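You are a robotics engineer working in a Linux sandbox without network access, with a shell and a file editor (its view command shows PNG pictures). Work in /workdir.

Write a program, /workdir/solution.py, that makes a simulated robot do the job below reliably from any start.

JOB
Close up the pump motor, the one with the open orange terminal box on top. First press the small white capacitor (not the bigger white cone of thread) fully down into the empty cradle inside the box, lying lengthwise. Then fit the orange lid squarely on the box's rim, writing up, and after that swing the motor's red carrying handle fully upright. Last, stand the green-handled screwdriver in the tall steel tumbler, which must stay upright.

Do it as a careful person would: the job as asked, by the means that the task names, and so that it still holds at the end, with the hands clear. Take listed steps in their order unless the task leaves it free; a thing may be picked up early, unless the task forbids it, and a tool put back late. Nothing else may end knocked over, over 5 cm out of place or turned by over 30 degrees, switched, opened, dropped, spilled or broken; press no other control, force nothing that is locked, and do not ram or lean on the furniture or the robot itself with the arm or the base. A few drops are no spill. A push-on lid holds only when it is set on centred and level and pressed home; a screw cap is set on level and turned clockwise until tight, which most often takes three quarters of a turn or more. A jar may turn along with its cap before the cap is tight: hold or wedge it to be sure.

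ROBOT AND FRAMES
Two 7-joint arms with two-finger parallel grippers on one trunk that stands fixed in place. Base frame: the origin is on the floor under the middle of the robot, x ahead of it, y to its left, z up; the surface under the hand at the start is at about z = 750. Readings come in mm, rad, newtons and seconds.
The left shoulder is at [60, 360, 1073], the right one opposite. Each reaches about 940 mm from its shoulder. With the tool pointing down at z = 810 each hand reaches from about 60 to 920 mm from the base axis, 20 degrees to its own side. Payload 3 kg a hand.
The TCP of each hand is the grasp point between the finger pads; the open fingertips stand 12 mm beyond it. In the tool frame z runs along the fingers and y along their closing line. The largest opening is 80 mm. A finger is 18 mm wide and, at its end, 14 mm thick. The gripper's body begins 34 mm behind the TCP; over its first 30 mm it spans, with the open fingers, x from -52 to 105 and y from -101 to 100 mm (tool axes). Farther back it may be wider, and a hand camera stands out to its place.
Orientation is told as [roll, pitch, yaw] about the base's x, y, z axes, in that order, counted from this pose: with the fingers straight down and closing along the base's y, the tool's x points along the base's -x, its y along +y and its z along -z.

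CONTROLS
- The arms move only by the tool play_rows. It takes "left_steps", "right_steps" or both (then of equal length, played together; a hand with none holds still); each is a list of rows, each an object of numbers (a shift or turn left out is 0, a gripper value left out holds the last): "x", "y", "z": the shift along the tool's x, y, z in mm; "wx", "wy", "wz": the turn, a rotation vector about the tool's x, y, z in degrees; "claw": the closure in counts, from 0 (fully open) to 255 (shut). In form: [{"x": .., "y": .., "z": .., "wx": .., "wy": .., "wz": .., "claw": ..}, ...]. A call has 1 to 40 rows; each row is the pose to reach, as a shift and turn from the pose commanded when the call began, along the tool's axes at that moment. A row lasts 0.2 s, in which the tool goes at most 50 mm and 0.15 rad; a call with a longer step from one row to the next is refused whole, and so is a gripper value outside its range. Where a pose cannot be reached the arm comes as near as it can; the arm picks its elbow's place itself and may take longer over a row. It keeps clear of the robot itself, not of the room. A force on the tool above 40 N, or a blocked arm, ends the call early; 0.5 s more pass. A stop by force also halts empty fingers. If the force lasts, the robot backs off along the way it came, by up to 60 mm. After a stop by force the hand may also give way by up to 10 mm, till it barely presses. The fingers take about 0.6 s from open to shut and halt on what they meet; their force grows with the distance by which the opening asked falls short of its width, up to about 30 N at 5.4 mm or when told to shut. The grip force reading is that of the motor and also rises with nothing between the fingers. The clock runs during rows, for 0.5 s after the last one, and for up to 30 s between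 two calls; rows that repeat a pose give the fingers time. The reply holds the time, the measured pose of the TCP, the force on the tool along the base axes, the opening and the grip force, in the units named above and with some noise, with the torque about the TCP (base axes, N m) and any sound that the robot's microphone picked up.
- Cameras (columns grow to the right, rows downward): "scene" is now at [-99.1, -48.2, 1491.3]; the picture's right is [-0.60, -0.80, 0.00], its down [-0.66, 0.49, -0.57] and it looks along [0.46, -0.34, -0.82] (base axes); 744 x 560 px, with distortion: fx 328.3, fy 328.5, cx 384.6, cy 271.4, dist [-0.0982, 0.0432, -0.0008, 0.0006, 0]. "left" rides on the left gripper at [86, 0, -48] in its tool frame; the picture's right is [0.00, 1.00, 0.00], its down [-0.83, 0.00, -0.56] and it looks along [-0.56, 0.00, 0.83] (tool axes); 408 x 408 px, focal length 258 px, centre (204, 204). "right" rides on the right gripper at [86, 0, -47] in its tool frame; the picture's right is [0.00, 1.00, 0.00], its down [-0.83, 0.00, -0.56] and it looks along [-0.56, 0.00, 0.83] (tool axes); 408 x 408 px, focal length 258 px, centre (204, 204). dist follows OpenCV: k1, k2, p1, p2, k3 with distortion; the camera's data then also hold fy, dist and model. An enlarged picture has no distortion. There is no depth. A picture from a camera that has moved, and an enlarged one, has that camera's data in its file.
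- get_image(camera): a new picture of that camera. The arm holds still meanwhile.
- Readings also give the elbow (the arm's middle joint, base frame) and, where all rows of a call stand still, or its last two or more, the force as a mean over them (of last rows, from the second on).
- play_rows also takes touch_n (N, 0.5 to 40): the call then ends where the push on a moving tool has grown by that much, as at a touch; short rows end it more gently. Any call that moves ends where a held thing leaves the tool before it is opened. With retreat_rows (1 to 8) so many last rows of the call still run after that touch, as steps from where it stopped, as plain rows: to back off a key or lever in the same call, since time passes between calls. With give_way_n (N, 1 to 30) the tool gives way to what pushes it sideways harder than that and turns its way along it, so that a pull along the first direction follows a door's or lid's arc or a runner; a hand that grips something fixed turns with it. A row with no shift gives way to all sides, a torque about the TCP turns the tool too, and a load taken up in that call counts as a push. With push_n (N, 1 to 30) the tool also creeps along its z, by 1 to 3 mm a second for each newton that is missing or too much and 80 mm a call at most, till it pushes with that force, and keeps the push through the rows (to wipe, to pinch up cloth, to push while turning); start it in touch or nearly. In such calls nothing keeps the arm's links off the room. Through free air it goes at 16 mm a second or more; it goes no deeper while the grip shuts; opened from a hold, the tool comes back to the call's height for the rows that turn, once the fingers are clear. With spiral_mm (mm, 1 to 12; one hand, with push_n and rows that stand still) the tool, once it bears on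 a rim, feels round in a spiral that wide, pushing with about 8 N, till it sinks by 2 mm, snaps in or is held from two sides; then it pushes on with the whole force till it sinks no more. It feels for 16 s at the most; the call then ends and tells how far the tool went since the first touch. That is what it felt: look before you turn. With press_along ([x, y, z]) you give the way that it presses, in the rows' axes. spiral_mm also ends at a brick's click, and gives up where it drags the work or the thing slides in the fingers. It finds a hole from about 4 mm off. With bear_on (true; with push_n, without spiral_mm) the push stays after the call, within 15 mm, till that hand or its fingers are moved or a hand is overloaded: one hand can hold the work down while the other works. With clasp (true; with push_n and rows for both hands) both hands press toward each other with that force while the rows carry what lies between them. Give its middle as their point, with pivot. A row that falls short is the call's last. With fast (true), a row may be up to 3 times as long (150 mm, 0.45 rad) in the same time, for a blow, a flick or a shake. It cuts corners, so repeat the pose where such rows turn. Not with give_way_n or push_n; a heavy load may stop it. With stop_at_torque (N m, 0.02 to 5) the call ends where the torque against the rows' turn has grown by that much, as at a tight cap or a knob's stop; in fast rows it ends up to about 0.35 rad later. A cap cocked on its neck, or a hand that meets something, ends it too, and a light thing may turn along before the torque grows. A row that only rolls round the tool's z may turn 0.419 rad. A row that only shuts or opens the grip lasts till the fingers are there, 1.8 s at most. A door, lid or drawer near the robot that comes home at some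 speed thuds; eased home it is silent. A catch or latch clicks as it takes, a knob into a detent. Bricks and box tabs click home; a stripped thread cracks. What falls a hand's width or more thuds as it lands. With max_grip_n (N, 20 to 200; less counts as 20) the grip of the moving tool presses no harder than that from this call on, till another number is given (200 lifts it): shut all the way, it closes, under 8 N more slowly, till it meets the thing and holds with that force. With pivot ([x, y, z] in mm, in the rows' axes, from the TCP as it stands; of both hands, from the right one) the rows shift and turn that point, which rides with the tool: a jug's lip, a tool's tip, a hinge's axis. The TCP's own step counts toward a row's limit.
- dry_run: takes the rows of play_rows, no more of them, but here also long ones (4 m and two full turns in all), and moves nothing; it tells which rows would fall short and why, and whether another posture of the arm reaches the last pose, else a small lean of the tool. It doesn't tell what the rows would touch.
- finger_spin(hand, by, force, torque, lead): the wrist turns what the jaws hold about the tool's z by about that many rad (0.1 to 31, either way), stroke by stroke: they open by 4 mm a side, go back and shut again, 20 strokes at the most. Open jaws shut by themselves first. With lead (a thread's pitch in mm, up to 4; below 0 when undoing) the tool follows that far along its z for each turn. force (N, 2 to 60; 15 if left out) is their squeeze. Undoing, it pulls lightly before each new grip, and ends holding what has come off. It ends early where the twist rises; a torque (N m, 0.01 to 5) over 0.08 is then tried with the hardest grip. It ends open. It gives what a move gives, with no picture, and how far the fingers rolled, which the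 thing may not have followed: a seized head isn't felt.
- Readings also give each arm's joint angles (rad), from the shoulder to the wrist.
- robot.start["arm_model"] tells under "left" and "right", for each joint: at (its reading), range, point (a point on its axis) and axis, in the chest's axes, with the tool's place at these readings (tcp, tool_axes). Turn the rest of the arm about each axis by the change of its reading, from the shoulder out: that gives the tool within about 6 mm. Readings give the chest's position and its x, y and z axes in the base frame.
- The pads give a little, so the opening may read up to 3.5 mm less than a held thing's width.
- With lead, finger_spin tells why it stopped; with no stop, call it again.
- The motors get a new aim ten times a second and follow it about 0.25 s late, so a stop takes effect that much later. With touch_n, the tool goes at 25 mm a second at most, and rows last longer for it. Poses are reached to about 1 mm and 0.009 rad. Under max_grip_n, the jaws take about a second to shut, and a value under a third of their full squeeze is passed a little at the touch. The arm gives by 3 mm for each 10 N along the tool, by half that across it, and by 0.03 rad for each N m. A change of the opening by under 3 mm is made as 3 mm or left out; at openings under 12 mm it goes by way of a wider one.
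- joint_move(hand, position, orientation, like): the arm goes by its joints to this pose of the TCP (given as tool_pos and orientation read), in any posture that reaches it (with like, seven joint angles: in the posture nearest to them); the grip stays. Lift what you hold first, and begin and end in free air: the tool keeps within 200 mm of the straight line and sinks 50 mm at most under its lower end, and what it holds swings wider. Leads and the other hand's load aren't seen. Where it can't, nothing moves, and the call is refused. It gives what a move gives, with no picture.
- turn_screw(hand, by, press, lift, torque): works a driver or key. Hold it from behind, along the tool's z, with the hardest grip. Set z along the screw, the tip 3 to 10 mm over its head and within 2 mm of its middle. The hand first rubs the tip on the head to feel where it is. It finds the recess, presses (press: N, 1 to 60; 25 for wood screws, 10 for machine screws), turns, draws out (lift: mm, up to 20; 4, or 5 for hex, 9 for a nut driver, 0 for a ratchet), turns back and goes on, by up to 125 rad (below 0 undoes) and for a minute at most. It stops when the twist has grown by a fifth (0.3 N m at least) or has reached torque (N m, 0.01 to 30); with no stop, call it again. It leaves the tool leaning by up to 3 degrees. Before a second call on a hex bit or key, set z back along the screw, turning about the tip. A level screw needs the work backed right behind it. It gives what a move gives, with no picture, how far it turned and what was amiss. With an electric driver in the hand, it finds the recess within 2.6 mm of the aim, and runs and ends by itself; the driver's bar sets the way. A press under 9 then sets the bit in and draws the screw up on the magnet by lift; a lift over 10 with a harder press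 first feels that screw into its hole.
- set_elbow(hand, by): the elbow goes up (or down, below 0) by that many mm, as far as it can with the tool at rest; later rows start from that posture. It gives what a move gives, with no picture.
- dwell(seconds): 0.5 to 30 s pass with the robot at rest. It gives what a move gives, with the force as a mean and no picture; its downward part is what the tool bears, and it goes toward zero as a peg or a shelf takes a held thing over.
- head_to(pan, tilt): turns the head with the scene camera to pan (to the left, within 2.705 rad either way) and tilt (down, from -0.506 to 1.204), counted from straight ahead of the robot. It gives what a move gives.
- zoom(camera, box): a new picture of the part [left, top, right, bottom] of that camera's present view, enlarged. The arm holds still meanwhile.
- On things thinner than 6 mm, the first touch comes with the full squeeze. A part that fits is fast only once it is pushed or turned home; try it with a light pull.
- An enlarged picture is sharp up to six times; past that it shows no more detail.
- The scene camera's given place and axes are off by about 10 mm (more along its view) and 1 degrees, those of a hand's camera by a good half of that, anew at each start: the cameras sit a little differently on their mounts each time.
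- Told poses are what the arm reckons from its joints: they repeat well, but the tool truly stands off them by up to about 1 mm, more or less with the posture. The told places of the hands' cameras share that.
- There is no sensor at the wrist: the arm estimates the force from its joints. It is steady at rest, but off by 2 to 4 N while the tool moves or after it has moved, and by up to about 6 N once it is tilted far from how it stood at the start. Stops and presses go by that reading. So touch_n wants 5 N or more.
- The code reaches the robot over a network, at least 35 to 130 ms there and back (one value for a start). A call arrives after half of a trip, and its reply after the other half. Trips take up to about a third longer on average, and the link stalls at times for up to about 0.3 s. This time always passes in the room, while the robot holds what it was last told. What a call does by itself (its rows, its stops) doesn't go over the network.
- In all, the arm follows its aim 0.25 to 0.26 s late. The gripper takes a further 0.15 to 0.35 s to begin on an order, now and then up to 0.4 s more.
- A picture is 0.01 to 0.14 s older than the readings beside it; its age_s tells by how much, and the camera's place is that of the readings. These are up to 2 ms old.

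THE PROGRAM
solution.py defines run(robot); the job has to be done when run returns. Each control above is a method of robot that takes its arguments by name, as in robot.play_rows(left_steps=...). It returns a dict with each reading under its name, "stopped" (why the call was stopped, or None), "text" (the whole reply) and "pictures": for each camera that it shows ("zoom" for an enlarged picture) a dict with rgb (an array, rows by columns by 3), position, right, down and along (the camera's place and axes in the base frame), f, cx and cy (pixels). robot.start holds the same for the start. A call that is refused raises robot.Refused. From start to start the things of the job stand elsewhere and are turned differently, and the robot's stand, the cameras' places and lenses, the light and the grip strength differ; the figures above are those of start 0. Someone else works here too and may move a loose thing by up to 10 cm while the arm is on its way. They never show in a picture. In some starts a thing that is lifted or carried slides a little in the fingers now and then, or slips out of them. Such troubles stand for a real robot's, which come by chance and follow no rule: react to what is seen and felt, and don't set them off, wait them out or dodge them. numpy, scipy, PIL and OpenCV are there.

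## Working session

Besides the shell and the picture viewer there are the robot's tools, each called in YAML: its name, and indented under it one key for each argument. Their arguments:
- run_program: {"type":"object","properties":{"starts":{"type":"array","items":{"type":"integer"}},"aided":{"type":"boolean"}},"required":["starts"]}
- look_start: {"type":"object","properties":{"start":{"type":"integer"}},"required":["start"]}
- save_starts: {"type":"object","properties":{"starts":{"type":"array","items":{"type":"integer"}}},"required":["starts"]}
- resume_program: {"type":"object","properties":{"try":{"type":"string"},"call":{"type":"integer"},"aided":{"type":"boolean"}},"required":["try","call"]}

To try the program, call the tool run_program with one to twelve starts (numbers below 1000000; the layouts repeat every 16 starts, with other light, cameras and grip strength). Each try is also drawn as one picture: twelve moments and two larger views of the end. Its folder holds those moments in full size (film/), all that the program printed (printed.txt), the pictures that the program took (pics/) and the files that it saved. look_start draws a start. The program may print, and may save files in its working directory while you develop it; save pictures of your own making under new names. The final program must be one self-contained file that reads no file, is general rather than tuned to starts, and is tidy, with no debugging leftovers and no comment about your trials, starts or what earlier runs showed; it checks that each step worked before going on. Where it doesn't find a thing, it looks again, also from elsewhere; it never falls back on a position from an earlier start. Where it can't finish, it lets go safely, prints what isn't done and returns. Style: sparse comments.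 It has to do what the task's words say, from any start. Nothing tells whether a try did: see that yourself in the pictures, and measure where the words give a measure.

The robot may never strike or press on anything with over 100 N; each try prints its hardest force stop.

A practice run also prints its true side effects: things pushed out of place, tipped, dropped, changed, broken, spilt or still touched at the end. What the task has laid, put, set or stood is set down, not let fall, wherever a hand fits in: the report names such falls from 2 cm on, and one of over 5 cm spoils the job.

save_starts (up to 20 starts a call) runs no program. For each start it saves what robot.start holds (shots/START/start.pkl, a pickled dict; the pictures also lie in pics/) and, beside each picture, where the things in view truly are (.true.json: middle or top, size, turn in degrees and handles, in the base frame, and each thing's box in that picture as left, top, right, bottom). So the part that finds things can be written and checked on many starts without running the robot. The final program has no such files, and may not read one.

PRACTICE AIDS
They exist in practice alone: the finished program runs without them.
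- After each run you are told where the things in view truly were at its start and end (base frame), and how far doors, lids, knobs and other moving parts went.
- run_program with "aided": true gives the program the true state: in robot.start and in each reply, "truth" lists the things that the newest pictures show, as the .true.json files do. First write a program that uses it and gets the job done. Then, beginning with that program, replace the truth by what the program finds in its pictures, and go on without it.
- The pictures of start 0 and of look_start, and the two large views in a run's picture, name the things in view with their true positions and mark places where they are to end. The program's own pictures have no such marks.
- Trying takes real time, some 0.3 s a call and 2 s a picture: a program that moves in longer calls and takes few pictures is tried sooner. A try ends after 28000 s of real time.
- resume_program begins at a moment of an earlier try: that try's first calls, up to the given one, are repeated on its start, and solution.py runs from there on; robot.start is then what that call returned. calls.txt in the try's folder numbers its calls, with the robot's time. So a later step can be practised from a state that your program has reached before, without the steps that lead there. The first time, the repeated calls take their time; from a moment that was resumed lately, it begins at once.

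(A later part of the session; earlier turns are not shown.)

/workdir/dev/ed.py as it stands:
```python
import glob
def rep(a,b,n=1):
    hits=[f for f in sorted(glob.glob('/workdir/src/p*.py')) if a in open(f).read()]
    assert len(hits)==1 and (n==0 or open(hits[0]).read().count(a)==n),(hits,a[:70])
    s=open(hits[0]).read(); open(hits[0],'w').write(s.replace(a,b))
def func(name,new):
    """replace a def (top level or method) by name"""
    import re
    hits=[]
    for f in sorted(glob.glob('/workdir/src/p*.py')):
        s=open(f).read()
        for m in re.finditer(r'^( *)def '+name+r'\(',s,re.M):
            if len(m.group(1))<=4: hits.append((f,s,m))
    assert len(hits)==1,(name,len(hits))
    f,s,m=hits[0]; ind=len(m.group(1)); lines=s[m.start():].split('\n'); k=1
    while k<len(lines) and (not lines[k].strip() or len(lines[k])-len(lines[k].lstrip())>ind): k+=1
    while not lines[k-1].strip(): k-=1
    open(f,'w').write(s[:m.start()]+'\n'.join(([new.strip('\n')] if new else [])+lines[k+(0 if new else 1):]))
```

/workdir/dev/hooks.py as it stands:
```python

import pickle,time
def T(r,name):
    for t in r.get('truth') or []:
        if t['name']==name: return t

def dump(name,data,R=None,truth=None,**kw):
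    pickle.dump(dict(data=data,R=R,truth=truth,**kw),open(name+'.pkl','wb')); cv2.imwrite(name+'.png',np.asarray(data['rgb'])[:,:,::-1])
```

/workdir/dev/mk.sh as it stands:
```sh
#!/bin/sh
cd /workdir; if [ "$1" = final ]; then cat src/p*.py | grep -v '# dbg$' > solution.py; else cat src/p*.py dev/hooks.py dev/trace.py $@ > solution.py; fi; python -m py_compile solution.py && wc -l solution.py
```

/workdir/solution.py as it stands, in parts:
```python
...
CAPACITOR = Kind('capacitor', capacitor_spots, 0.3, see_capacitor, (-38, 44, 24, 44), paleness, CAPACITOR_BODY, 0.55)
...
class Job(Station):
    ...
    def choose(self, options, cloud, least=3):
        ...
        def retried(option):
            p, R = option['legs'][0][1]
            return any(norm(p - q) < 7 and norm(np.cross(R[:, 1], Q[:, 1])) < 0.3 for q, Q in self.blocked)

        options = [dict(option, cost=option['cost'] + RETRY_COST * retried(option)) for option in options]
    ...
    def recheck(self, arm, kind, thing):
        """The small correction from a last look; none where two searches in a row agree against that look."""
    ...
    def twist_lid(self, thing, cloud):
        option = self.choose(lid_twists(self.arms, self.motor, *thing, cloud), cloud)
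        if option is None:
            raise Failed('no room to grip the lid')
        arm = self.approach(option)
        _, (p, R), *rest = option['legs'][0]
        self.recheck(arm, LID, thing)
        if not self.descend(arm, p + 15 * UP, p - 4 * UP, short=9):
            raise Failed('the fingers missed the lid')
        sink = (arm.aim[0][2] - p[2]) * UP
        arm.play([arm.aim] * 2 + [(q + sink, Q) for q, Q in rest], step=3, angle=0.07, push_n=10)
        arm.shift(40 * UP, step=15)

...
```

```bash
cd /workdir/dev; cat > e.py <<'E'
from ed import *
rep("""        p, R = option['legs'][0][1]
        p = p + self.recheck(arm, CAPACITOR, thing)
""","""        p = option['legs'][0][1][0] + self.recheck(arm, CAPACITOR, thing)
""")
rep("_, (p, R), *rest = option['legs'][0]","_, (p, _), *rest = option['legs'][0]")
E
python e.py; cd ..; dev/mk.sh final; sed -n 1,420p solution.py
```

```text
1849 solution.py
"""Close up the pump motor: capacitor, lid, handle; then stand the screwdriver in the tumbler."""
import collections
import contextlib
import copy
import heapq
import itertools
import math

import cv2
import numpy as np
from scipy.optimize import least_squares
from scipy.spatial import cKDTree
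from scipy.spatial.transform import Rotation

TABLE = 750.0
RIM = TABLE + 152
CRUISE = RIM + 105
EX, EY, UP = np.eye(3)
DOWN = np.diag([-1.0, 1.0, -1.0])
CAMERA_AT = np.array([86.0, 0.0, -48.0])
CAMERA_ALONG = np.array([-0.5623, 0.0, 0.827])
CAMERA_TILT = 34.2
CRAMPED = 450.0


class Failed(Exception):
    pass


class Dropped(Failed):
    pass


# ---------------------------------------------------------------- geometry

def norm(v):
    return float(np.linalg.norm(v))


def unit(v):
    return v / norm(v)


def cross_matrix(a):
    return np.array([[0, -a[2], a[1]], [a[2], 0, -a[0]], [-a[1], a[0], 0]])


def from_rotvec(w):
    angle = norm(w)
    if angle < 1e-6:
        return np.eye(3) + cross_matrix(w)
    k = cross_matrix(w / angle)
    return np.eye(3) + math.sin(angle) * k + (1 - math.cos(angle)) * k @ k


def to_rotvec(R):
    v = np.array([R[2, 1] - R[1, 2], R[0, 2] - R[2, 0], R[1, 0] - R[0, 1]]) / 2
    sine, cosine = norm(v), (np.trace(R) - 1) / 2
    if sine < 1e-4:
        return v if cosine > 0 else Rotation.from_matrix(R).as_rotvec()
    return v * math.atan2(sine, cosine) / sine


def turn(axis, degrees):
    return from_rotvec(math.radians(degrees) * np.asarray(axis, float))


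def heading(degrees):
    return turn(UP, degrees)[:, 0]


def bearing(v):
    return math.degrees(math.atan2(v[1], v[0]))


def wrap(degrees, period=360):
    return (degrees + period / 2) % period - period / 2


def tool(yaw, pitch=0.0, roll=0.0):
    """Tool axes. The camera sits opposite the heading; a positive pitch points the fingers toward it."""
    return turn(UP, yaw) @ turn(EX, roll) @ turn(EY, pitch) @ DOWN


def swing_twist(R):
    axis = np.cross(-UP, R[:, 2])
    swing = axis * math.atan2(norm(axis), -R[2, 2]) / max(norm(axis), 1e-9)
    return swing, bearing(-from_rotvec(-swing) @ R[:, 0])


def densify(start, poses, step, angle=0.12):
    path = []
    for (p0, R0), (p1, R1) in zip([start] + poses, poses):
        w = to_rotvec(R0.T @ R1)
        n = max(1, math.ceil(max(norm(p1 - p0) / step, norm(w) / angle)))
        path += [(p0 + (p1 - p0) * i / n, R0 @ from_rotvec(w * i / n)) for i in range(1, n + 1)]
    return path


def lattice(xs, ys, zs):
    return np.array(list(itertools.product(xs, ys, zs)), float)


# The hand as blocks (low and high corner) in the tool frame: body, sensor block, camera, wrist.
BODY = np.array([[[-17, -92, -60], [17, 92, -36]], [[-22, -101, -112], [22, 101, -48]],
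                 [[-53, -19, -82], [0, 19, -44]], [[20, -6, -100], [85, 6, -65]], [[76, -15, -80], [110, 15, -47]],
                 [[-46, -46, -240], [46, 46, -106]], [[-30, -92, -155], [30, 92, -106]]], float)
BODY_CORNERS = np.vstack([lattice(*block.T) for block in BODY])


def finger_blocks(width):
    half = width / 2
    one = np.array([[[-9, half, -3], [9, half + 14, 12]], [[-11, half + 4, -36], [11, half + 28, -14]]])
    return np.vstack([one, np.sort(one * [1, -1, 1], axis=1)])


def fingertip_depth(R, width):
    """How far the lowest corner of the fingers lies under the TCP."""
    return -float((lattice([-9, 9], [-width / 2 - 14, width / 2 + 14], [12]) @ R[2]).min())


def clearance(p, R, width, cloud):
    """The least gap between the hand and a cloud of points or the bench. Fingers may come 8 mm closer."""
    gap = min(p[2] + (BODY_CORNERS @ R[2]).min() - TABLE - 6, 30)
    q = (cloud - p) @ R
    q = q[(np.abs(q - [28, 0, -114]) < [112, 131, 156]).all(1)]
    for blocks, grace in ((BODY, 0), (finger_blocks(width), 8)):
        for low, high in blocks:
            d = np.maximum(low - q, q - high)
            gap = (np.linalg.norm(np.maximum(d, 0), axis=1) + np.minimum(d.max(1), 0) + grace).min(initial=gap)
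    return float(gap)


def block_cloud(low, high):
    counts = np.ceil((np.array(high) - low) / 7).astype(int) + 1
    points = lattice(*[np.linspace(a, b, n) for a, b, n in zip(low, high, counts)])
    return points[((points == low) | (points == high)).any(1)]


def drum_cloud(radius, start, end):
    """Surface points of a cylinder round the x axis."""
    def ring(x, r):
        angles = np.linspace(0, 2 * math.pi, int(r) + 4, endpoint=False)
        return np.c_[np.full(len(angles), x), r * np.cos(angles), r * np.sin(angles)]

    return np.vstack([ring(x, radius) for x in np.arange(start, end, 8)]
                     + [ring(x, r) for x in (start, end) for r in np.arange(radius, 0, -9)])


# ---------------------------------------------------------------- arms

class Chain:
    """Kinematics of one arm."""

    def __init__(self, start, side):
        model, chest = start['arm_model'][side], np.array(start['chest position'])
        self.zero = np.array(model['at'])
        self.low, self.high = np.array(model['range']).T + [[0.1], [-0.1]]
        self.low[3], self.low[5] = 0.56, -0.3
        self.points = np.array(model['point']) + chest
        self.axes = np.array([unit(np.array(a)) for a in model['axis']])
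        self.tcp = np.array(model['tcp']) + chest
        self.R = Rotation.from_matrix(np.array(model['tool_axes']).T).as_matrix()

    def forward(self, q):
        R, t = np.eye(3), np.zeros(3)
        points, axes = np.empty((7, 3)), np.empty((7, 3))
        for i in range(7):
            points[i], axes[i] = R @ self.points[i] + t, R @ self.axes[i]
            R = R @ from_rotvec(self.axes[i] * (q[i] - self.zero[i]))
            t = points[i] - R @ self.points[i]
        return R @ self.tcp + t, R @ self.R, points, axes

    def inverse(self, p, R, q, rounds=25):
        for _ in range(rounds):
            x, Q, points, axes = self.forward(q)
            error = np.r_[(p - x) / 300, to_rotvec(R @ Q.T)]
            size = norm(error)
            if size < 2e-3:
                return q
            error *= min(1, 0.4 / size)
            J = np.vstack([np.cross(axes, x - points).T / 300, axes.T])
            for _ in range(2):
                step = J.T @ np.linalg.solve(J @ J.T + (2e-4 + 0.02 * min(size, 0.4)) * np.eye(6), error)
                out = (q + step < self.low) | (q + step > self.high)
                if not out.any():
                    break
                part = np.where(out, np.clip(q + step, self.low, self.high) - q, 0)
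                error, q = error - J @ part, q + part
                J[:, out] = 0
            q = np.clip(q + step, self.low, self.high)
        return None

    def follow(self, q, start, poses):
        """The joint angles along a path, or None where the arm can't follow it."""
        postures = []
        for p, R in densify(start, poses, 70, 0.3):
            last, q = q, self.inverse(p, R, q)
            if q is None or np.abs(q - last).max() > 0.9:
                return None
            postures.append(q)
        return postures

    def links(self, q):
        """Centres and radii of balls that cover forearm and wrist."""
        p, R, points, axes = self.forward(q)
        forearm = np.linspace(points[4], points[3], 7)
        plates = [forearm[:3] + side * axes[5] for side in (70, -70)]
        return np.vstack([forearm, p - 207 * R[:, 2]] + plates), np.r_[[58] * 8, [42] * 6]


class Arm:
    def __init__(self, robot, side, state):
        self.robot, self.side, self.state = robot, side, state
        self.chain = Chain(robot.start, side)
        self.shoulder = self.chain.points[0]
        self.aim = self.pose
        self.doubt = np.diag([0.3] * 3 + [1e-5] * 3)
        self.berth = np.array([330, math.copysign(640, self.shoulder[1]), CRUISE + 130])
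        self.mount = None
        self.drop_load()

    def drop_load(self):
        """A load is known by the opening, its outermost points in the tool frame and the pose it was taken at."""
        self.load, self.carried, self.taken_at = None, np.zeros((1, 3)), None

    def reading(self, name):
        return np.array(self.state[f'{self.side}_{name}'], float)

    @property
    def pose(self):
        return self.reading('tool_pos'), Rotation.from_euler('xyz', self.reading('orientation')).as_matrix() @ DOWN

    @property
    def yaw(self):
        return swing_twist(self.aim[1])[1]

    @property
    def joints(self):
        return self.reading('joint angles')

    @property
    def opening(self):
        return float(self.reading('opening'))

    @property
    def twisted(self):
        return not self.load and abs(self.joints[2]) > 0.8

    def rows(self, path):
        p0, R0 = self.aim
        return [dict(zip(('x', 'y', 'z', 'wx', 'wy', 'wz'),
                         map(float, np.r_[R0.T @ (p - p0), np.degrees(to_rotvec(R0.T @ R))]))) for p, R in path]

    def track(self, path, stopped, yielding):
        """Rows count from the commanded pose, which is not reported: filter it from the readings."""
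        p, R = self.pose
        start, self.aim = self.aim, path[-1]
        noise = np.diag([0.4] * 3 + [2e-5] * 3)
        if stopped:
            self.aim = min(densify(start, path, 0.3, 0.002),
                           key=lambda a: norm(a[0] - p) + 60 * norm(to_rotvec(a[1].T @ R)))
        F = np.eye(6)
        F[:3, 3:] = -cross_matrix(self.aim[0] - start[0])
        self.doubt = F @ self.doubt @ F.T + noise * (1.0 if stopped or yielding else 0.02)
        miss = np.r_[p - self.aim[0], to_rotvec(R @ self.aim[1].T)]
        if yielding or norm(miss[:3]) > 5 or norm(miss[3:]) > 0.04:
            self.aim, self.doubt = (p, R), noise * 4
        elif norm(self.reading('force')) < 7:
            gain = self.doubt @ np.linalg.inv(self.doubt + noise)
            change = gain @ miss
            self.aim = self.aim[0] + change[:3], from_rotvec(change[3:]) @ self.aim[1]
            self.doubt = self.doubt - gain @ self.doubt

    def play(self, poses, step=35, angle=0.12, width=None, **options):
        """Go through the poses on straight lines. True if a touch or a force ended the move."""
        path = densify(self.aim, poses, step, angle)
        while path:
            count = min(len(path), 40)
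            while norm(to_rotvec(self.aim[1].T @ path[count - 1][1])) > 2.6:
                count -= 1
            part, path = path[:count], path[count:]
            rows = self.rows(part)
            if width is not None:
                rows = [dict(row, claw=int(np.clip(round(255 * (1 - width / 80)), 0, 255))) for row in rows]
            reply = self.robot.play_rows(**{f'{self.side}_steps': rows}, **options)
            self.state.update(reply)
            self.track(part, reply['stopped'], 'push_n' in options)
            if self.load and self.opening < self.load - 6:
                self.drop_load()
                raise Dropped('it slipped out of the fingers')
            if reply['stopped']:
                return True
        return False

    def move(self, p, R=None, **options):
        return self.play([(np.array(p, float), self.aim[1] if R is None else R)], **options)

    def shift(self, by, **options):
        return self.move(self.aim[0] + by, **options)

    def feel(self, p, R=None, touch=6, step=2):
        return self.move(p, R, step=step, touch_n=touch)

    def set_width(self, width):
        self.drop_load()
        self.move(self.aim[0], width=width)

    def slack(self, p, R):
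        """How much farther the arm could stretch at this pose."""
        q = (self.shoulder - p) @ R
        return 716 - math.hypot(math.hypot(q[0], q[1]) - 88, q[2] + 207)

    def routes(self, start, goal):
        """Ways from pose to pose above everything on the bench, with the wrist turning either way."""
        def raised(p, R):
            lowest = p[2] + min((np.vstack([BODY_CORNERS, self.carried]) @ R[2]).min(), -15)
            p = p + UP * max(0, CRUISE - 15 - lowest)
            slack = self.slack(p, R)
            return p + heading(bearing(self.shoulder - p)) * (np.clip(slack, 4, CRAMPED) - slack), R

        (p0, R0), (p1, R1) = raised(*start), raised(*goal)
        (s0, yaw0), (s1, yaw1) = swing_twist(R0), swing_twist(R1)
        short = wrap(yaw1 - yaw0)
        for twist in (short, short - math.copysign(360, short)):
            n = 1 + int(max(abs(twist) / 35, norm(s1 - s0) / 0.4))
            middle = [raised(p0 + (p1 - p0) * t, from_rotvec(s0 + (s1 - s0) * t) @ tool(yaw0 + twist * t))
                      for t in np.arange(1, n) / n]
            yield [(p0, R0)] + middle + [(p1, R1), goal]

    def plan(self, legs, ways=2):
        """The route to the first leg and the joint angles all along the way, or None if out of reach."""
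        if min(self.slack(*pose) for leg in legs for pose in leg) < 0:
            return None
        q, here, first, postures = self.joints, self.aim, None, []
        for leg in legs:
            for route in itertools.islice(self.routes(here, leg[0]), ways):
                found = self.chain.follow(q, here, route + leg[1:])
                if found:
                    break
            else:
                return None
            q, here, first = found[-1], leg[-1], first or route
            postures += found
        return first, postures

    def travel(self, p, R, step=35, width=None):
        plan = self.plan([[(p, R)]])
        if plan is None:
            raise Failed(f'the {self.side} arm finds no way')
        route = plan[0]
        if norm((p - self.aim[0])[:2]) < 5 and norm(to_rotvec(self.aim[1].T @ R)) < 0.05:
            route = []
        if self.play(route + [(p, R)], step=step, width=width):
            raise Failed(f'the {self.side} arm was stopped on its way')
        if norm(self.pose[0] - p) > 2.5:
            self.move(p, R, step=10)
        if norm(self.pose[0] - p) > 4 or norm(to_rotvec(self.pose[1].T @ R)) > 0.04:
            raise Failed(f'the {self.side} arm falls short')

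    def park(self, p):
        if norm(self.aim[0] - p) > 10:
            if self.plan([[(p, tool(0))]]):
                self.travel(p, tool(0), step=35 if self.load else 45)
            else:
                self.feel([*self.aim[0][:2], p[2]], touch=20, step=5)
        if norm(self.aim[0] - p) > 10 or self.twisted:
            swing = -abs(math.radians(bearing(p - self.shoulder)))
            self.state.update(self.robot.joint_move(hand=self.side, position=p.tolist(), orientation=[0, 0, 0],
                                                    like=[swing, -0.5, 0, 2.4, 0, 1.2, swing]))
            self.aim = self.pose


# ---------------------------------------------------------------- the motor

HANDLE_PIVOT, HANDLE_RADIUS, HANDLE_PLAY = 19.0, 80.0, 19.0
HANDLE_FOLDED, HANDLE_AJAR = 110.0, 84.0


class Motor:
    """Frame at the middle of the box's rim: u toward the pump, v toward the terminal block and the handle."""

    def __init__(self, centre, yaw):
        self.place(centre, yaw)
        self.lid_on = False
        self.handle = HANDLE_FOLDED

    def with_handle(self, angle):
        other = copy.copy(self)
        other.handle = angle
        return other

    def place(self, centre, yaw):
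        self.centre, self.yaw = np.array(centre, float), yaw
        self.axes = turn(UP, yaw)
        self.u, self.v = self.axes[:, 0], self.axes[:, 1]

    def at(self, u, v, z=0.0):
        return self.centre + self.axes @ np.array([u, v, z], float)

    def bar(self, angle, u=0.0):
        a = math.radians(angle)
        return self.at(u, HANDLE_RADIUS * math.sin(a), HANDLE_RADIUS * math.cos(a) - HANDLE_PIVOT)

    def covers(self, points, margin=16):
        return (np.abs((points - self.centre) @ self.axes)[:, :2] - margin < [55, 43]).all(1)

    def cloud(self, handle=True):
        drums = np.vstack([drum_cloud(68, -68, 68), drum_cloud(57, -90, -68), drum_cloud(46, 68, 120)]) - 90 * UP
        parts = [drums[drums[:, 2] > -130], block_cloud([-55, -43, -40], [55, 43, 3 * self.lid_on]),
                 block_cloud([-36, 42, -30], [12, 60, -5])]
        if self.lid_on:
            parts += [block_cloud([-39, -41, 3], [39, 41, 24]), block_cloud([-53, -27, 3], [53, 27, 24])]
        if handle:
            upright = block_cloud([-66, -7, 0], [66, 7, HANDLE_RADIUS + 5])
            parts.append(upright @ turn(EX, self.handle) - HANDLE_PIVOT * UP)
        return self.centre + np.vstack(parts) @ self.axes.T


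# ---------------------------------------------------------------- pictures
```

run_program:
  starts: [400,401,402,403,404,405,406,407,408,409,410,411]

```text
start 400: the program ran to its end; ended at 330 s after 181 calls; force stops 0; side effects: none; picture: runs/047_start400/film.png
truly, at the start (base frame, mm): new capacitor middle [585.0, -54.0, 766.0], turned -105.0 degrees; capacitor cradle top [415.0, -182.0, 869.0], turned -79.0 degrees; terminal box lid middle [385.0, -5.0, 763.0], turned -94.0 degrees; terminal box rim top [429.0, -179.0, 902.0], turned -79.0 degrees; carrying handle middle [486.0, -168.0, 862.0], turned to -110.0 degrees (shut -110.0, open 0.0); green screwdriver middle [750.0, -239.0, 760.0], turned -90.0 degrees; steel tumbler middle [383.0, -504.0, 807.0], turned 90.0 degrees; black motor cable middle [495.0, -144.0, 809.0]; pump motor middle [433.0, -197.0, 826.0], turned -79.0 degrees; motor fan middle [416.0, -110.0, 812.0], turned to 0.0 degrees (shut 0.0, open 360.0); shaft seal middle [556.0, 33.0, 753.0], turned -90.0 degrees; lid screw middle [539.0, -54.0, 753.0], turned -118.0 degrees; small blue screwdriver middle [693.0, 5.0, 754.0], turned 79.0 degrees; lid screw middle [528.0, -61.0, 753.0], turned 62.0 degrees; lid screw middle [400.0, -355.0, 753.0], turned 2.0 degrees; 8 mm steel nut middle [530.0, -76.0, 752.0], turned -44.0 degrees
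truly, at the end (base frame, mm): capacitor cradle top [415.0, -182.0, 869.0], turned -79.0 degrees; terminal box lid middle [429.0, -180.0, 912.0], turned -79.0 degrees; terminal box rim top [429.0, -179.0, 902.0], turned -79.0 degrees; carrying handle middle [429.0, -179.0, 945.0], turned to -0.0 degrees (shut -110.0, open 0.0); green screwdriver middle [380.0, -515.0, 833.0], turned 117.0 degrees; steel tumbler middle [383.0, -504.0, 807.0], turned 90.0 degrees; 14 mm wrench socket middle [449.0, -693.0, 764.0], turned 129.0 degrees; steel gear middle [463.0, -653.0, 760.0], turned -90.0 degrees; round tin middle [475.0, -672.0, 766.0], turned -90.0 degrees; yellow screwdriver middle [488.0, -760.0, 762.0], turned 3.0 degrees; 17 mm wrench socket middle [493.0, -696.0, 766.0], turned 37.0 degrees; 12 mm wrench socket middle [509.0, -660.0, 769.0], turned -90.0 degrees; combination spanner middle [478.0, -504.0, 754.0], turned -107.0 degrees; thin wire offcut middle [475.0, -471.0, 755.0]; rewound stator middle [615.0, -655.0, 801.0], turned -90.0 degrees; long tie bolt middle [464.0, -468.0, 753.0], turned -126.0 degrees
truly, parts that move: carrying handle turns from -110 (shut) to 0 (open) degrees: -110 at the start, -110 to 0 on the way, -0 at the end; motor fan turns from 0 (shut) to 360 (open) degrees: 0 at the start, 0 to 0 on the way, -0 at the end; pliers handle turns from 0 (shut) to 30 (open) degrees: -0 at the start, -0 to -0 on the way, -0 at the end; cooler motor shaft turns from 0 (shut) to 360 (open) degrees: -0 at the start, -0 to -0 on the way, -0 at the end

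start 401: the program ran to its end; ended at 362 s after 199 calls; force stops 0; side effects: none; picture: runs/047_start401/film.png
truly, at the start (base frame, mm): new capacitor middle [616.0, 421.0, 766.0], turned -144.0 degrees; capacitor cradle top [515.0, 118.0, 869.0], turned -79.0 degrees; terminal box lid middle [510.0, 307.0, 763.0], turned -33.0 degrees; terminal box rim top [529.0, 121.0, 902.0], turned -79.0 degrees; carrying handle middle [586.0, 132.0, 862.0], turned to -110.0 degrees (shut -110.0, open 0.0); green screwdriver middle [850.0, 61.0, 760.0], turned -90.0 degrees; steel tumbler middle [486.0, -243.0, 808.0], turned 105.0 degrees; motor fan middle [516.0, 190.0, 812.0], turned to 0.0 degrees (shut 0.0, open 360.0); pump motor middle [533.0, 102.0, 826.0], turned -79.0 degrees; black motor cable middle [595.0, 156.0, 809.0]; 13 mm steel nut middle [480.0, 395.0, 753.0], turned -90.0 degrees; white thread cone middle [678.0, -97.0, 777.0], turned -69.0 degrees; casing bolt middle [496.0, 411.0, 753.0], turned 124.0 degrees; rusty casing bolt middle [514.0, 423.0, 753.0], turned 90.0 degrees; teal wire middle [650.0, -88.0, 761.0]; teal wire middle [647.0, -54.0, 760.0]
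truly, at the end (base frame, mm): capacitor cradle top [515.0, 118.0, 869.0], turned -79.0 degrees; terminal box lid middle [529.0, 120.0, 912.0], turned -79.0 degrees; terminal box rim top [529.0, 121.0, 902.0], turned -79.0 degrees; carrying handle middle [529.0, 121.0, 945.0], turned to -0.0 degrees (shut -110.0, open 0.0); green screwdriver middle [476.0, -238.0, 834.0], turned 17.0 degrees; steel tumbler middle [486.0, -242.0, 808.0], turned 105.0 degrees; brass impeller middle [485.0, 502.0, 757.0], turned -90.0 degrees; ceiling fan cover middle [561.0, 672.0, 771.0], turned -90.0 degrees
truly, parts that move: carrying handle turns from -110 (shut) to 0 (open) degrees: -110 at the start, -110 to 0 on the way, -0 at the end; motor fan turns from 0 (shut) to 360 (open) degrees: 0 at the start, 0 to 0 on the way, 0 at the end; pliers handle turns from 0 (shut) to 30 (open) degrees: -0 at the start, -0 to -0 on the way, -0 at the end; cooler motor shaft turns from 0 (shut) to 360 (open) degrees: -0 at the start, -0 to -0 on the way, -0 at the end

start 402: the program ran to its end; ended at 396 s after 213 calls; force stops 0; side effects: none; picture: runs/047_start402/film.png
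truly, at the start (base frame, mm): new capacitor middle [700.0, 168.0, 766.0], turned -90.0 degrees; capacitor cradle top [515.0, 18.0, 869.0], turned -79.0 degrees; terminal box lid middle [496.0, 191.0, 763.0], turned -4.0 degrees; terminal box rim top [529.0, 21.0, 902.0], turned -79.0 degrees; carrying handle middle [586.0, 32.0, 862.0], turned to -110.0 degrees (shut -110.0, open 0.0); green screwdriver middle [850.0, -39.0, 760.0], turned -90.0 degrees; steel tumbler middle [511.0, -286.0, 807.0], turned -90.0 degrees; thin wire offcut middle [584.0, -270.0, 757.0]; thin wire offcut middle [575.0, -271.0, 755.0]; white thread cone middle [678.0, -197.0, 777.0], turned -69.0 degrees; long tie bolt middle [564.0, -268.0, 753.0], turned -126.0 degrees; lid screw middle [524.0, -162.0, 753.0], turned -68.0 degrees; rusty 12 mm nut middle [606.0, -259.0, 753.0], turned -21.0 degrees; thick cotton string middle [499.0, -192.0, 752.0]; teal wire middle [650.0, -188.0, 761.0]; combination spanner middle [578.0, -304.0, 754.0], turned -107.0 degrees
truly, at the end (base frame, mm): capacitor cradle top [515.0, 18.0, 869.0], turned -79.0 degrees; terminal box lid middle [529.0, 20.0, 912.0], turned -79.0 degrees; terminal box rim top [529.0, 21.0, 902.0], turned -79.0 degrees; carrying handle middle [529.0, 21.0, 945.0], turned to -0.0 degrees (shut -110.0, open 0.0); green screwdriver middle [505.0, -294.0, 833.0], turned 31.0 degrees; steel tumbler middle [511.0, -286.0, 807.0], turned -90.0 degrees; yellow screwdriver middle [588.0, -560.0, 762.0], turned 3.0 degrees
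truly, parts that move: carrying handle turns from -110 (shut) to 0 (open) degrees: -110 at the start, -110 to 0 on the way, -0 at the end; motor fan turns from 0 (shut) to 360 (open) degrees: 0 at the start, 0 to 0 on the way, -0 at the end; pliers handle turns from 0 (shut) to 30 (open) degrees: -0 at the start, -0 to -0 on the way, -0 at the end

start 403: the program ran to its end; ended at 341 s after 190 calls; force stops 0; side effects: none; picture: runs/047_start403/film.png
truly, at the start (base frame, mm): new capacitor middle [568.0, 174.0, 766.0], turned 21.0 degrees; capacitor cradle top [465.0, -132.0, 869.0], turned -79.0 degrees; terminal box lid middle [482.0, 22.0, 763.0], turned 3.0 degrees; terminal box rim top [479.0, -129.0, 902.0], turned -79.0 degrees; carrying handle middle [536.0, -118.0, 862.0], turned to -110.0 degrees (shut -110.0, open 0.0); green screwdriver middle [800.0, -189.0, 760.0], turned -90.0 degrees; steel tumbler middle [461.0, -436.0, 807.0], turned -90.0 degrees; stepped coil former middle [663.0, 299.0, 817.0], turned -90.0 degrees; ring spanner middle [673.0, 141.0, 754.0], turned 65.0 degrees; red sleeving packet middle [766.0, 137.0, 755.0]; shaft seal middle [606.0, 83.0, 753.0], turned -90.0 degrees; insulating paper scrap middle [635.0, 238.0, 751.0], its own corners [[583.0, 257.0, 750.0], [589.0, 207.0, 750.0], [686.0, 220.0, 750.0], [680.0, 269.0, 750.0]], 100% lying open; thick cotton string middle [449.0, -342.0, 752.0]; pump motor middle [483.0, -148.0, 826.0], turned -79.0 degrees; white thread middle [416.0, -353.0, 751.0]; small blue screwdriver middle [743.0, 55.0, 754.0], turned 79.0 degrees
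truly, at the end (base frame, mm): capacitor cradle top [465.0, -132.0, 869.0], turned -79.0 degrees; terminal box lid middle [478.0, -130.0, 912.0], turned 101.0 degrees; terminal box rim top [479.0, -129.0, 902.0], turned -79.0 degrees; carrying handle middle [479.0, -129.0, 945.0], turned to -0.0 degrees (shut -110.0, open 0.0); green screwdriver middle [458.0, -445.0, 833.0], turned 103.0 degrees; steel tumbler middle [461.0, -436.0, 807.0], turned -90.0 degrees; 14 mm wrench socket middle [499.0, -643.0, 764.0], turned 129.0 degrees; yellow screwdriver middle [538.0, -710.0, 762.0], turned 3.0 degrees; steel gear middle [513.0, -603.0, 760.0], turned -90.0 degrees; round tin middle [525.0, -622.0, 766.0], turned -90.0 degrees; 17 mm wrench socket middle [543.0, -646.0, 766.0], turned 37.0 degrees; 12 mm wrench socket middle [559.0, -610.0, 769.0], turned -90.0 degrees
truly, parts that move: carrying handle turns from -110 (shut) to 0 (open) degrees: -110 at the start, -110 to 0 on the way, -0 at the end; pliers handle turns from 0 (shut) to 30 (open) degrees: -0 at the start, -0 to -0 on the way, -0 at the end; motor fan turns from 0 (shut) to 360 (open) degrees: 0 at the start, 0 to 0 on the way, -0 at the end; cooler motor shaft turns from 0 (shut) to 360 (open) degrees: -0 at the start, -0 to -0 on the way, -0 at the end

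start 404: the program ran to its end; ended at 362 s after 198 calls; force stops 1, the hardest at 40 N; side effects: none; picture: runs/047_start404/film.png
truly, at the start (base frame, mm): new capacitor middle [600.0, -32.0, 766.0], turned -90.0 degrees; capacitor cradle top [415.0, -182.0, 869.0], turned -79.0 degrees; terminal box lid middle [428.0, 7.0, 763.0], turned -91.0 degrees; terminal box rim top [429.0, -179.0, 902.0], turned -79.0 degrees; carrying handle middle [486.0, -168.0, 862.0], turned to -110.0 degrees (shut -110.0, open 0.0); green screwdriver middle [750.0, -239.0, 760.0], turned -90.0 degrees; steel tumbler middle [411.0, -486.0, 807.0], turned -90.0 degrees; pump motor middle [433.0, -197.0, 826.0], turned -79.0 degrees; black motor cable middle [495.0, -144.0, 809.0]; lid screw middle [424.0, -362.0, 753.0], turned -68.0 degrees; lid screw middle [400.0, -355.0, 753.0], turned 2.0 degrees; pliers handle middle [502.0, -321.0, 756.0], turned to -0.0 degrees (shut 0.0, open 30.0); thick cotton string middle [399.0, -392.0, 752.0]; red pliers middle [522.0, -337.0, 756.0], turned -151.0 degrees; motor fan middle [416.0, -110.0, 812.0], turned to 0.0 degrees (shut 0.0, open 360.0); teal wire middle [547.0, -354.0, 760.0]
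truly, at the end (base frame, mm): terminal box lid middle [429.0, -180.0, 912.0], turned -79.0 degrees; terminal box rim top [429.0, -179.0, 902.0], turned -79.0 degrees; carrying handle middle [429.0, -179.0, 945.0], turned to -0.0 degrees (shut -110.0, open 0.0); green screwdriver middle [415.0, -494.0, 833.0], turned 129.0 degrees; steel tumbler middle [411.0, -486.0, 807.0], turned -90.0 degrees; 14 mm wrench socket middle [449.0, -693.0, 764.0], turned 129.0 degrees; steel gear middle [463.0, -653.0, 760.0], turned -90.0 degrees; round tin middle [475.0, -672.0, 766.0], turned -90.0 degrees; yellow screwdriver middle [488.0, -760.0, 762.0], turned 3.0 degrees; 17 mm wrench socket middle [493.0, -696.0, 766.0], turned 37.0 degrees; 12 mm wrench socket middle [509.0, -660.0, 769.0], turned -90.0 degrees; combination spanner middle [478.0, -504.0, 754.0], turned -107.0 degrees; thin wire offcut middle [475.0, -471.0, 755.0]; rewound stator middle [615.0, -655.0, 801.0], turned -90.0 degrees; long tie bolt middle [464.0, -468.0, 753.0], turned -126.0 degrees; thin wire offcut middle [484.0, -470.0, 757.0]
truly, parts that move: carrying handle turns from -110 (shut) to 0 (open) degrees: -110 at the start, -110 to 0 on the way, -0 at the end; pliers handle turns from 0 (shut) to 30 (open) degrees: -0 at the start, -0 to -0 on the way, -0 at the end; motor fan turns from 0 (shut) to 360 (open) degrees: 0 at the start, 0 to 0 on the way, -0 at the end; cooler motor shaft turns from 0 (shut) to 360 (open) degrees: -0 at the start, -0 to -0 on the way, -0 at the end
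fit_lid: it slipped out of the fingers

start 405: the program ran to its end; ended at 392 s after 213 calls; force stops 0; side effects: none; picture: runs/047_start405/film.png
truly, at the start (base frame, mm): new capacitor middle [700.0, 268.0, 766.0], turned -90.0 degrees; capacitor cradle top [515.0, 118.0, 869.0], turned -79.0 degrees; terminal box lid middle [510.0, 295.0, 763.0], turned 141.0 degrees; terminal box rim top [529.0, 121.0, 902.0], turned -79.0 degrees; carrying handle middle [586.0, 132.0, 862.0], turned to -110.0 degrees (shut -110.0, open 0.0); green screwdriver middle [850.0, 61.0, 760.0], turned -90.0 degrees; steel tumbler middle [511.0, -186.0, 807.0], turned -90.0 degrees; white thread cone middle [678.0, -97.0, 777.0], turned -69.0 degrees; teal wire middle [650.0, -88.0, 761.0]; thin wire offcut middle [584.0, -170.0, 757.0]; thin wire offcut middle [575.0, -171.0, 755.0]; lid screw middle [524.0, -62.0, 753.0], turned -68.0 degrees; teal wire middle [647.0, -54.0, 760.0]; long tie bolt middle [564.0, -168.0, 753.0], turned -126.0 degrees; red pliers middle [622.0, -37.0, 756.0], turned -151.0 degrees; rusty 12 mm nut middle [606.0, -159.0, 753.0], turned -21.0 degrees
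truly, at the end (base frame, mm): capacitor cradle top [515.0, 118.0, 869.0], turned -79.0 degrees; terminal box lid middle [529.0, 120.0, 912.0], turned -79.0 degrees; terminal box rim top [529.0, 121.0, 902.0], turned -79.0 degrees; carrying handle middle [529.0, 121.0, 945.0], turned to -0.0 degrees (shut -110.0, open 0.0); green screwdriver middle [508.0, -178.0, 833.0], turned -101.0 degrees; steel tumbler middle [510.0, -188.0, 807.0], turned -94.0 degrees; brass impeller middle [485.0, 502.0, 757.0], turned -90.0 degrees; ceiling fan cover middle [561.0, 672.0, 771.0], turned -90.0 degrees
truly, parts that move: carrying handle turns from -110 (shut) to 0 (open) degrees: -110 at the start, -110 to 0 on the way, -0 at the end; motor fan turns from 0 (shut) to 360 (open) degrees: 0 at the start, 0 to 0 on the way, -0 at the end; pliers handle turns from 0 (shut) to 30 (open) degrees: -0 at the start, -0 to 0.1 on the way, 0 at the end; cooler motor shaft turns from 0 (shut) to 360 (open) degrees: -0 at the start, -0 to -0 on the way, -0 at the end
fit_lid: it slipped out of the fingers

start 406: the program ran to its end; ended at 335 s after 180 calls; force stops 1, the hardest at 40 N; side effects: none; picture: runs/047_start406/film.png
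truly, at the start (base frame, mm): new capacitor middle [700.0, 268.0, 766.0], turned -90.0 degrees; capacitor cradle top [515.0, 118.0, 869.0], turned -79.0 degrees; terminal box lid middle [537.0, 296.0, 763.0], turned 49.0 degrees; terminal box rim top [529.0, 121.0, 902.0], turned -79.0 degrees; carrying handle middle [586.0, 132.0, 862.0], turned to -110.0 degrees (shut -110.0, open 0.0); green screwdriver middle [850.0, 61.0, 760.0], turned -90.0 degrees; steel tumbler middle [511.0, -185.0, 807.0], turned -90.0 degrees; lid screw middle [524.0, -62.0, 753.0], turned -68.0 degrees; thick cotton string middle [499.0, -92.0, 752.0]; lid screw middle [500.0, -55.0, 753.0], turned 2.0 degrees; white thread cone middle [678.0, -97.0, 777.0], turned -69.0 degrees; thin wire offcut middle [584.0, -170.0, 757.0]; thin wire offcut middle [575.0, -171.0, 755.0]; long tie bolt middle [564.0, -168.0, 753.0], turned -126.0 degrees; pump motor middle [533.0, 103.0, 826.0], turned -79.0 degrees; teal wire middle [650.0, -87.0, 761.0]
truly, at the end (base frame, mm): capacitor cradle top [515.0, 118.0, 869.0], turned -79.0 degrees; terminal box lid middle [530.0, 121.0, 912.0], turned 101.0 degrees; terminal box rim top [529.0, 121.0, 902.0], turned -79.0 degrees; carrying handle middle [529.0, 121.0, 945.0], turned to -0.0 degrees (shut -110.0, open 0.0); green screwdriver middle [506.0, -176.0, 833.0], turned -95.0 degrees; steel tumbler middle [511.0, -186.0, 807.0], turned -90.0 degrees; brass impeller middle [485.0, 502.0, 757.0], turned -90.0 degrees; ceiling fan cover middle [561.0, 672.0, 771.0], turned -90.0 degrees
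truly, parts that move: carrying handle turns from -110 (shut) to 0 (open) degrees: -110 at the start, -110 to 0 on the way, -0 at the end; motor fan turns from 0 (shut) to 360 (open) degrees: 0 at the start, 0 to 0 on the way, 0 at the end; pliers handle turns from 0 (shut) to 30 (open) degrees: -0 at the start, -0 to -0 on the way, -0 at the end

start 407: the program ran to its end; ended at 386 s after 211 calls; force stops 0; side effects: none; picture: runs/047_start407/film.png
truly, at the start (base frame, mm): new capacitor middle [608.0, -53.0, 766.0], turned 87.0 degrees; capacitor cradle top [465.0, -182.0, 869.0], turned -79.0 degrees; terminal box lid middle [484.0, 4.0, 763.0], turned -173.0 degrees; terminal box rim top [479.0, -179.0, 902.0], turned -79.0 degrees; carrying handle middle [536.0, -168.0, 862.0], turned to -110.0 degrees (shut -110.0, open 0.0); green screwdriver middle [800.0, -239.0, 760.0], turned -90.0 degrees; steel tumbler middle [439.0, -560.0, 808.0], turned -169.0 degrees; black motor cable middle [545.0, -144.0, 809.0]; shaft seal middle [606.0, 33.0, 753.0], turned -90.0 degrees; lid screw middle [588.0, -54.0, 753.0], turned -115.0 degrees; motor fan middle [466.0, -110.0, 812.0], turned to 0.0 degrees (shut 0.0, open 360.0); lid screw middle [578.0, -61.0, 753.0], turned 62.0 degrees; small blue screwdriver middle [743.0, 5.0, 754.0], turned 79.0 degrees; ring spanner middle [673.0, 91.0, 754.0], turned 65.0 degrees; 8 mm steel nut middle [580.0, -76.0, 752.0], turned -44.0 degrees; 10 mm black nut middle [758.0, -24.0, 752.0], turned 2.0 degrees
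truly, at the end (base frame, mm): capacitor cradle top [465.0, -182.0, 869.0], turned -79.0 degrees; terminal box lid middle [479.0, -180.0, 912.0], turned -79.0 degrees; terminal box rim top [479.0, -179.0, 902.0], turned -79.0 degrees; carrying handle middle [479.0, -179.0, 945.0], turned to -0.0 degrees (shut -110.0, open 0.0); green screwdriver middle [440.0, -576.0, 836.0], turned 112.0 degrees; steel tumbler middle [438.0, -561.0, 808.0], turned -169.0 degrees; 14 mm wrench socket middle [499.0, -693.0, 764.0], turned 129.0 degrees; steel gear middle [513.0, -653.0, 760.0], turned -90.0 degrees; yellow screwdriver middle [538.0, -760.0, 762.0], turned 3.0 degrees; round tin middle [525.0, -672.0, 766.0], turned -90.0 degrees; 17 mm wrench socket middle [543.0, -696.0, 766.0], turned 37.0 degrees; 12 mm wrench socket middle [559.0, -660.0, 769.0], turned -90.0 degrees
truly, parts that move: carrying handle turns from -110 (shut) to 0 (open) degrees: -110 at the start, -110 to 0 on the way, -0 at the end; motor fan turns from 0 (shut) to 360 (open) degrees: 0 at the start, 0 to 0 on the way, 0 at the end; pliers handle turns from 0 (shut) to 30 (open) degrees: -0 at the start, -0 to -0 on the way, -0 at the end; cooler motor shaft turns from 0 (shut) to 360 (open) degrees: -0 at the start, -0 to -0 on the way, -0 at the end

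start 408: the program ran to its end; ended at 435 s after 235 calls; force stops 0; side effects: none; picture: runs/047_start408/film.png
truly, at the start (base frame, mm): new capacitor middle [700.0, 68.0, 766.0], turned -90.0 degrees; capacitor cradle top [515.0, -82.0, 869.0], turned -79.0 degrees; terminal box lid middle [502.0, 69.0, 763.0], turned -176.0 degrees; terminal box rim top [529.0, -79.0, 902.0], turned -79.0 degrees; carrying handle middle [586.0, -68.0, 862.0], turned to -110.0 degrees (shut -110.0, open 0.0); green screwdriver middle [850.0, -139.0, 760.0], turned -90.0 degrees; steel tumbler middle [486.0, -416.0, 807.0], turned -84.0 degrees; white thread middle [466.0, -303.0, 751.0]; thick cotton string middle [499.0, -292.0, 752.0]; lid screw middle [500.0, -255.0, 753.0], turned 2.0 degrees; lid screw middle [524.0, -262.0, 753.0], turned -68.0 degrees; stepped coil former middle [713.0, 349.0, 817.0], turned -90.0 degrees; long tie bolt middle [564.0, -368.0, 753.0], turned -126.0 degrees; thin wire offcut middle [575.0, -371.0, 755.0]; thin wire offcut middle [584.0, -370.0, 757.0]; combination spanner middle [578.0, -404.0, 754.0], turned -107.0 degrees
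truly, at the end (base frame, mm): capacitor cradle top [515.0, -82.0, 869.0], turned -79.0 degrees; terminal box lid middle [529.0, -80.0, 912.0], turned 101.0 degrees; terminal box rim top [529.0, -79.0, 902.0], turned -79.0 degrees; carrying handle middle [529.0, -79.0, 945.0], turned to -0.0 degrees (shut -110.0, open 0.0); green screwdriver middle [488.0, -426.0, 833.0], turned 123.0 degrees; steel tumbler middle [486.0, -416.0, 807.0], turned -84.0 degrees; yellow screwdriver middle [588.0, -660.0, 762.0], turned 3.0 degrees; 14 mm wrench socket middle [549.0, -593.0, 764.0], turned 129.0 degrees
truly, parts that move: carrying handle turns from -110 (shut) to 0 (open) degrees: -110 at the start, -110 to 0 on the way, -0 at the end; motor fan turns from 0 (shut) to 360 (open) degrees: 0 at the start, 0 to 0 on the way, -0 at the end; pliers handle turns from 0 (shut) to 30 (open) degrees: -0 at the start, -0 to -0 on the way, -0 at the end; cooler motor shaft turns from 0 (shut) to 360 (open) degrees: -0 at the start, -0 to -0 on the way, 0 at the end
fit_lid: it slipped out of the fingers
ready_driver: something is in the way of the hand

start 409: the program ran to its end; ended at 331 s after 179 calls; force stops 0; side effects: none; picture: runs/047_start409/film.png
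truly, at the start (base frame, mm): new capacitor middle [700.0, 268.0, 766.0], turned -90.0 degrees; capacitor cradle top [515.0, 118.0, 869.0], turned -79.0 degrees; terminal box lid middle [512.0, 309.0, 763.0], turned -83.0 degrees; terminal box rim top [529.0, 121.0, 902.0], turned -79.0 degrees; carrying handle middle [586.0, 132.0, 862.0], turned to -110.0 degrees (shut -110.0, open 0.0); green screwdriver middle [850.0, 61.0, 760.0], turned -90.0 degrees; steel tumbler middle [511.0, -185.0, 807.0], turned -90.0 degrees; motor fan middle [516.0, 190.0, 812.0], turned to 0.0 degrees (shut 0.0, open 360.0); rusty casing bolt middle [514.0, 423.0, 753.0], turned 90.0 degrees; casing bolt middle [496.0, 411.0, 753.0], turned 124.0 degrees; 13 mm steel nut middle [480.0, 395.0, 753.0], turned -90.0 degrees; casing bolt middle [546.0, 452.0, 753.0], turned -34.0 degrees; black motor cable middle [595.0, 156.0, 809.0]; shaft seal middle [656.0, 333.0, 753.0], turned -90.0 degrees; cotton string middle [579.0, 504.0, 752.0]; brass impeller middle [485.0, 502.0, 757.0], turned -90.0 degrees
truly, at the end (base frame, mm): capacitor cradle top [515.0, 118.0, 869.0], turned -79.0 degrees; terminal box lid middle [529.0, 120.0, 912.0], turned -79.0 degrees; terminal box rim top [529.0, 121.0, 902.0], turned -79.0 degrees; carrying handle middle [529.0, 121.0, 945.0], turned to -0.0 degrees (shut -110.0, open 0.0); green screwdriver middle [522.0, -187.0, 833.0], turned -150.0 degrees; steel tumbler middle [511.0, -186.0, 807.0], turned -90.0 degrees; brass impeller middle [485.0, 502.0, 757.0], turned -90.0 degrees; ceiling fan cover middle [561.0, 672.0, 771.0], turned -90.0 degrees
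truly, parts that move: carrying handle turns from -110 (shut) to 0 (open) degrees: -110 at the start, -110 to 0 on the way, -0 at the end; motor fan turns from 0 (shut) to 360 (open) degrees: 0 at the start, 0 to 0 on the way, -0 at the end; pliers handle turns from 0 (shut) to 30 (open) degrees: -0 at the start, -0 to -0 on the way, -0 at the end

start 410: the program ran to its end; ended at 334 s after 182 calls; force stops 0; side effects: none; picture: runs/047_start410/film.png
truly, at the start (base frame, mm): new capacitor middle [650.0, 18.0, 766.0], turned -90.0 degrees; capacitor cradle top [465.0, -132.0, 869.0], turned -79.0 degrees; terminal box lid middle [485.0, 49.0, 763.0], turned -92.0 degrees; terminal box rim top [479.0, -129.0, 902.0], turned -79.0 degrees; carrying handle middle [536.0, -118.0, 862.0], turned to -110.0 degrees (shut -110.0, open 0.0); green screwdriver middle [800.0, -189.0, 760.0], turned -90.0 degrees; steel tumbler middle [461.0, -435.0, 807.0], turned -90.0 degrees; motor fan middle [466.0, -60.0, 812.0], turned to 0.0 degrees (shut 0.0, open 360.0); pump motor middle [483.0, -147.0, 826.0], turned -79.0 degrees; black motor cable middle [545.0, -94.0, 809.0]; 13 mm steel nut middle [430.0, 145.0, 753.0], turned -90.0 degrees; casing bolt middle [446.0, 161.0, 753.0], turned 124.0 degrees; rusty casing bolt middle [464.0, 173.0, 753.0], turned 90.0 degrees; casing bolt middle [496.0, 202.0, 753.0], turned -34.0 degrees; brass impeller middle [435.0, 252.0, 757.0], turned -90.0 degrees; shaft seal middle [606.0, 83.0, 753.0], turned -90.0 degrees
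truly, at the end (base frame, mm): capacitor cradle top [465.0, -132.0, 869.0], turned -79.0 degrees; terminal box lid middle [480.0, -130.0, 912.0], turned -79.0 degrees; terminal box rim top [479.0, -129.0, 902.0], turned -79.0 degrees; carrying handle middle [479.0, -129.0, 945.0], turned to -0.0 degrees (shut -110.0, open 0.0); green screwdriver middle [462.0, -445.0, 833.0], turned 106.0 degrees; steel tumbler middle [461.0, -435.0, 807.0], turned -90.0 degrees; 14 mm wrench socket middle [499.0, -643.0, 764.0], turned 129.0 degrees; yellow screwdriver middle [538.0, -710.0, 762.0], turned 3.0 degrees; steel gear middle [513.0, -603.0, 760.0], turned -90.0 degrees; round tin middle [525.0, -622.0, 766.0], turned -90.0 degrees; 17 mm wrench socket middle [543.0, -646.0, 766.0], turned 37.0 degrees; 12 mm wrench socket middle [559.0, -610.0, 769.0], turned -90.0 degrees
truly, parts that move: carrying handle turns from -110 (shut) to 0 (open) degrees: -110 at the start, -110 to 0 on the way, -0 at the end; motor fan turns from 0 (shut) to 360 (open) degrees: 0 at the start, 0 to 0 on the way, 0 at the end; pliers handle turns from 0 (shut) to 30 (open) degrees: -0 at the start, -0 to -0 on the way, -0 at the end; cooler motor shaft turns from 0 (shut) to 360 (open) degrees: -0 at the start, -0 to -0 on the way, -0 at the end

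start 411: the program ran to its end; ended at 489 s after 244 calls; force stops 0; side effects: none; picture: runs/047_start411/film.png
truly, at the start (base frame, mm): new capacitor middle [750.0, 18.0, 766.0], turned -90.0 degrees; capacitor cradle top [565.0, -132.0, 869.0], turned -79.0 degrees; terminal box lid middle [545.0, 28.0, 763.0], turned 14.0 degrees; terminal box rim top [579.0, -129.0, 902.0], turned -79.0 degrees; carrying handle middle [636.0, -118.0, 862.0], turned to -110.0 degrees (shut -110.0, open 0.0); green screwdriver middle [900.0, -189.0, 760.0], turned -90.0 degrees; steel tumbler middle [535.0, -405.0, 807.0], turned 9.0 degrees; pump motor middle [583.0, -148.0, 826.0], turned -79.0 degrees; white thread middle [516.0, -353.0, 751.0]; thick cotton string middle [549.0, -342.0, 752.0]; motor fan middle [566.0, -60.0, 812.0], turned to 0.0 degrees (shut 0.0, open 360.0); black motor cable middle [645.0, -94.0, 809.0]; pliers handle middle [652.0, -271.0, 756.0], turned to -0.0 degrees (shut 0.0, open 30.0); rusty casing bolt middle [564.0, 173.0, 753.0], turned 90.0 degrees; casing bolt middle [596.0, 202.0, 753.0], turned -34.0 degrees; red pliers middle [672.0, -287.0, 756.0], turned -151.0 degrees
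truly, at the end (base frame, mm): capacitor cradle top [565.0, -132.0, 869.0], turned -79.0 degrees; terminal box lid middle [578.0, -130.0, 912.0], turned 101.0 degrees; terminal box rim top [579.0, -129.0, 902.0], turned -79.0 degrees; carrying handle middle [579.0, -129.0, 945.0], turned to -0.0 degrees (shut -110.0, open 0.0); green screwdriver middle [542.0, -411.0, 833.0], turned 132.0 degrees; steel tumbler middle [535.0, -405.0, 807.0], turned 9.0 degrees
truly, parts that move: carrying handle turns from -110 (shut) to 0 (open) degrees: -110 at the start, -110 to 0 on the way, -0 at the end; motor fan turns from 0 (shut) to 360 (open) degrees: 0 at the start, 0 to 0 on the way, 0 at the end; pliers handle turns from 0 (shut) to 30 (open) degrees: -0 at the start, -0 to -0 on the way, -0 at the end; cooler motor shaft turns from 0 (shut) to 360 (open) degrees: -0 at the start, -0 to -0 on the way, -0 at the end
```

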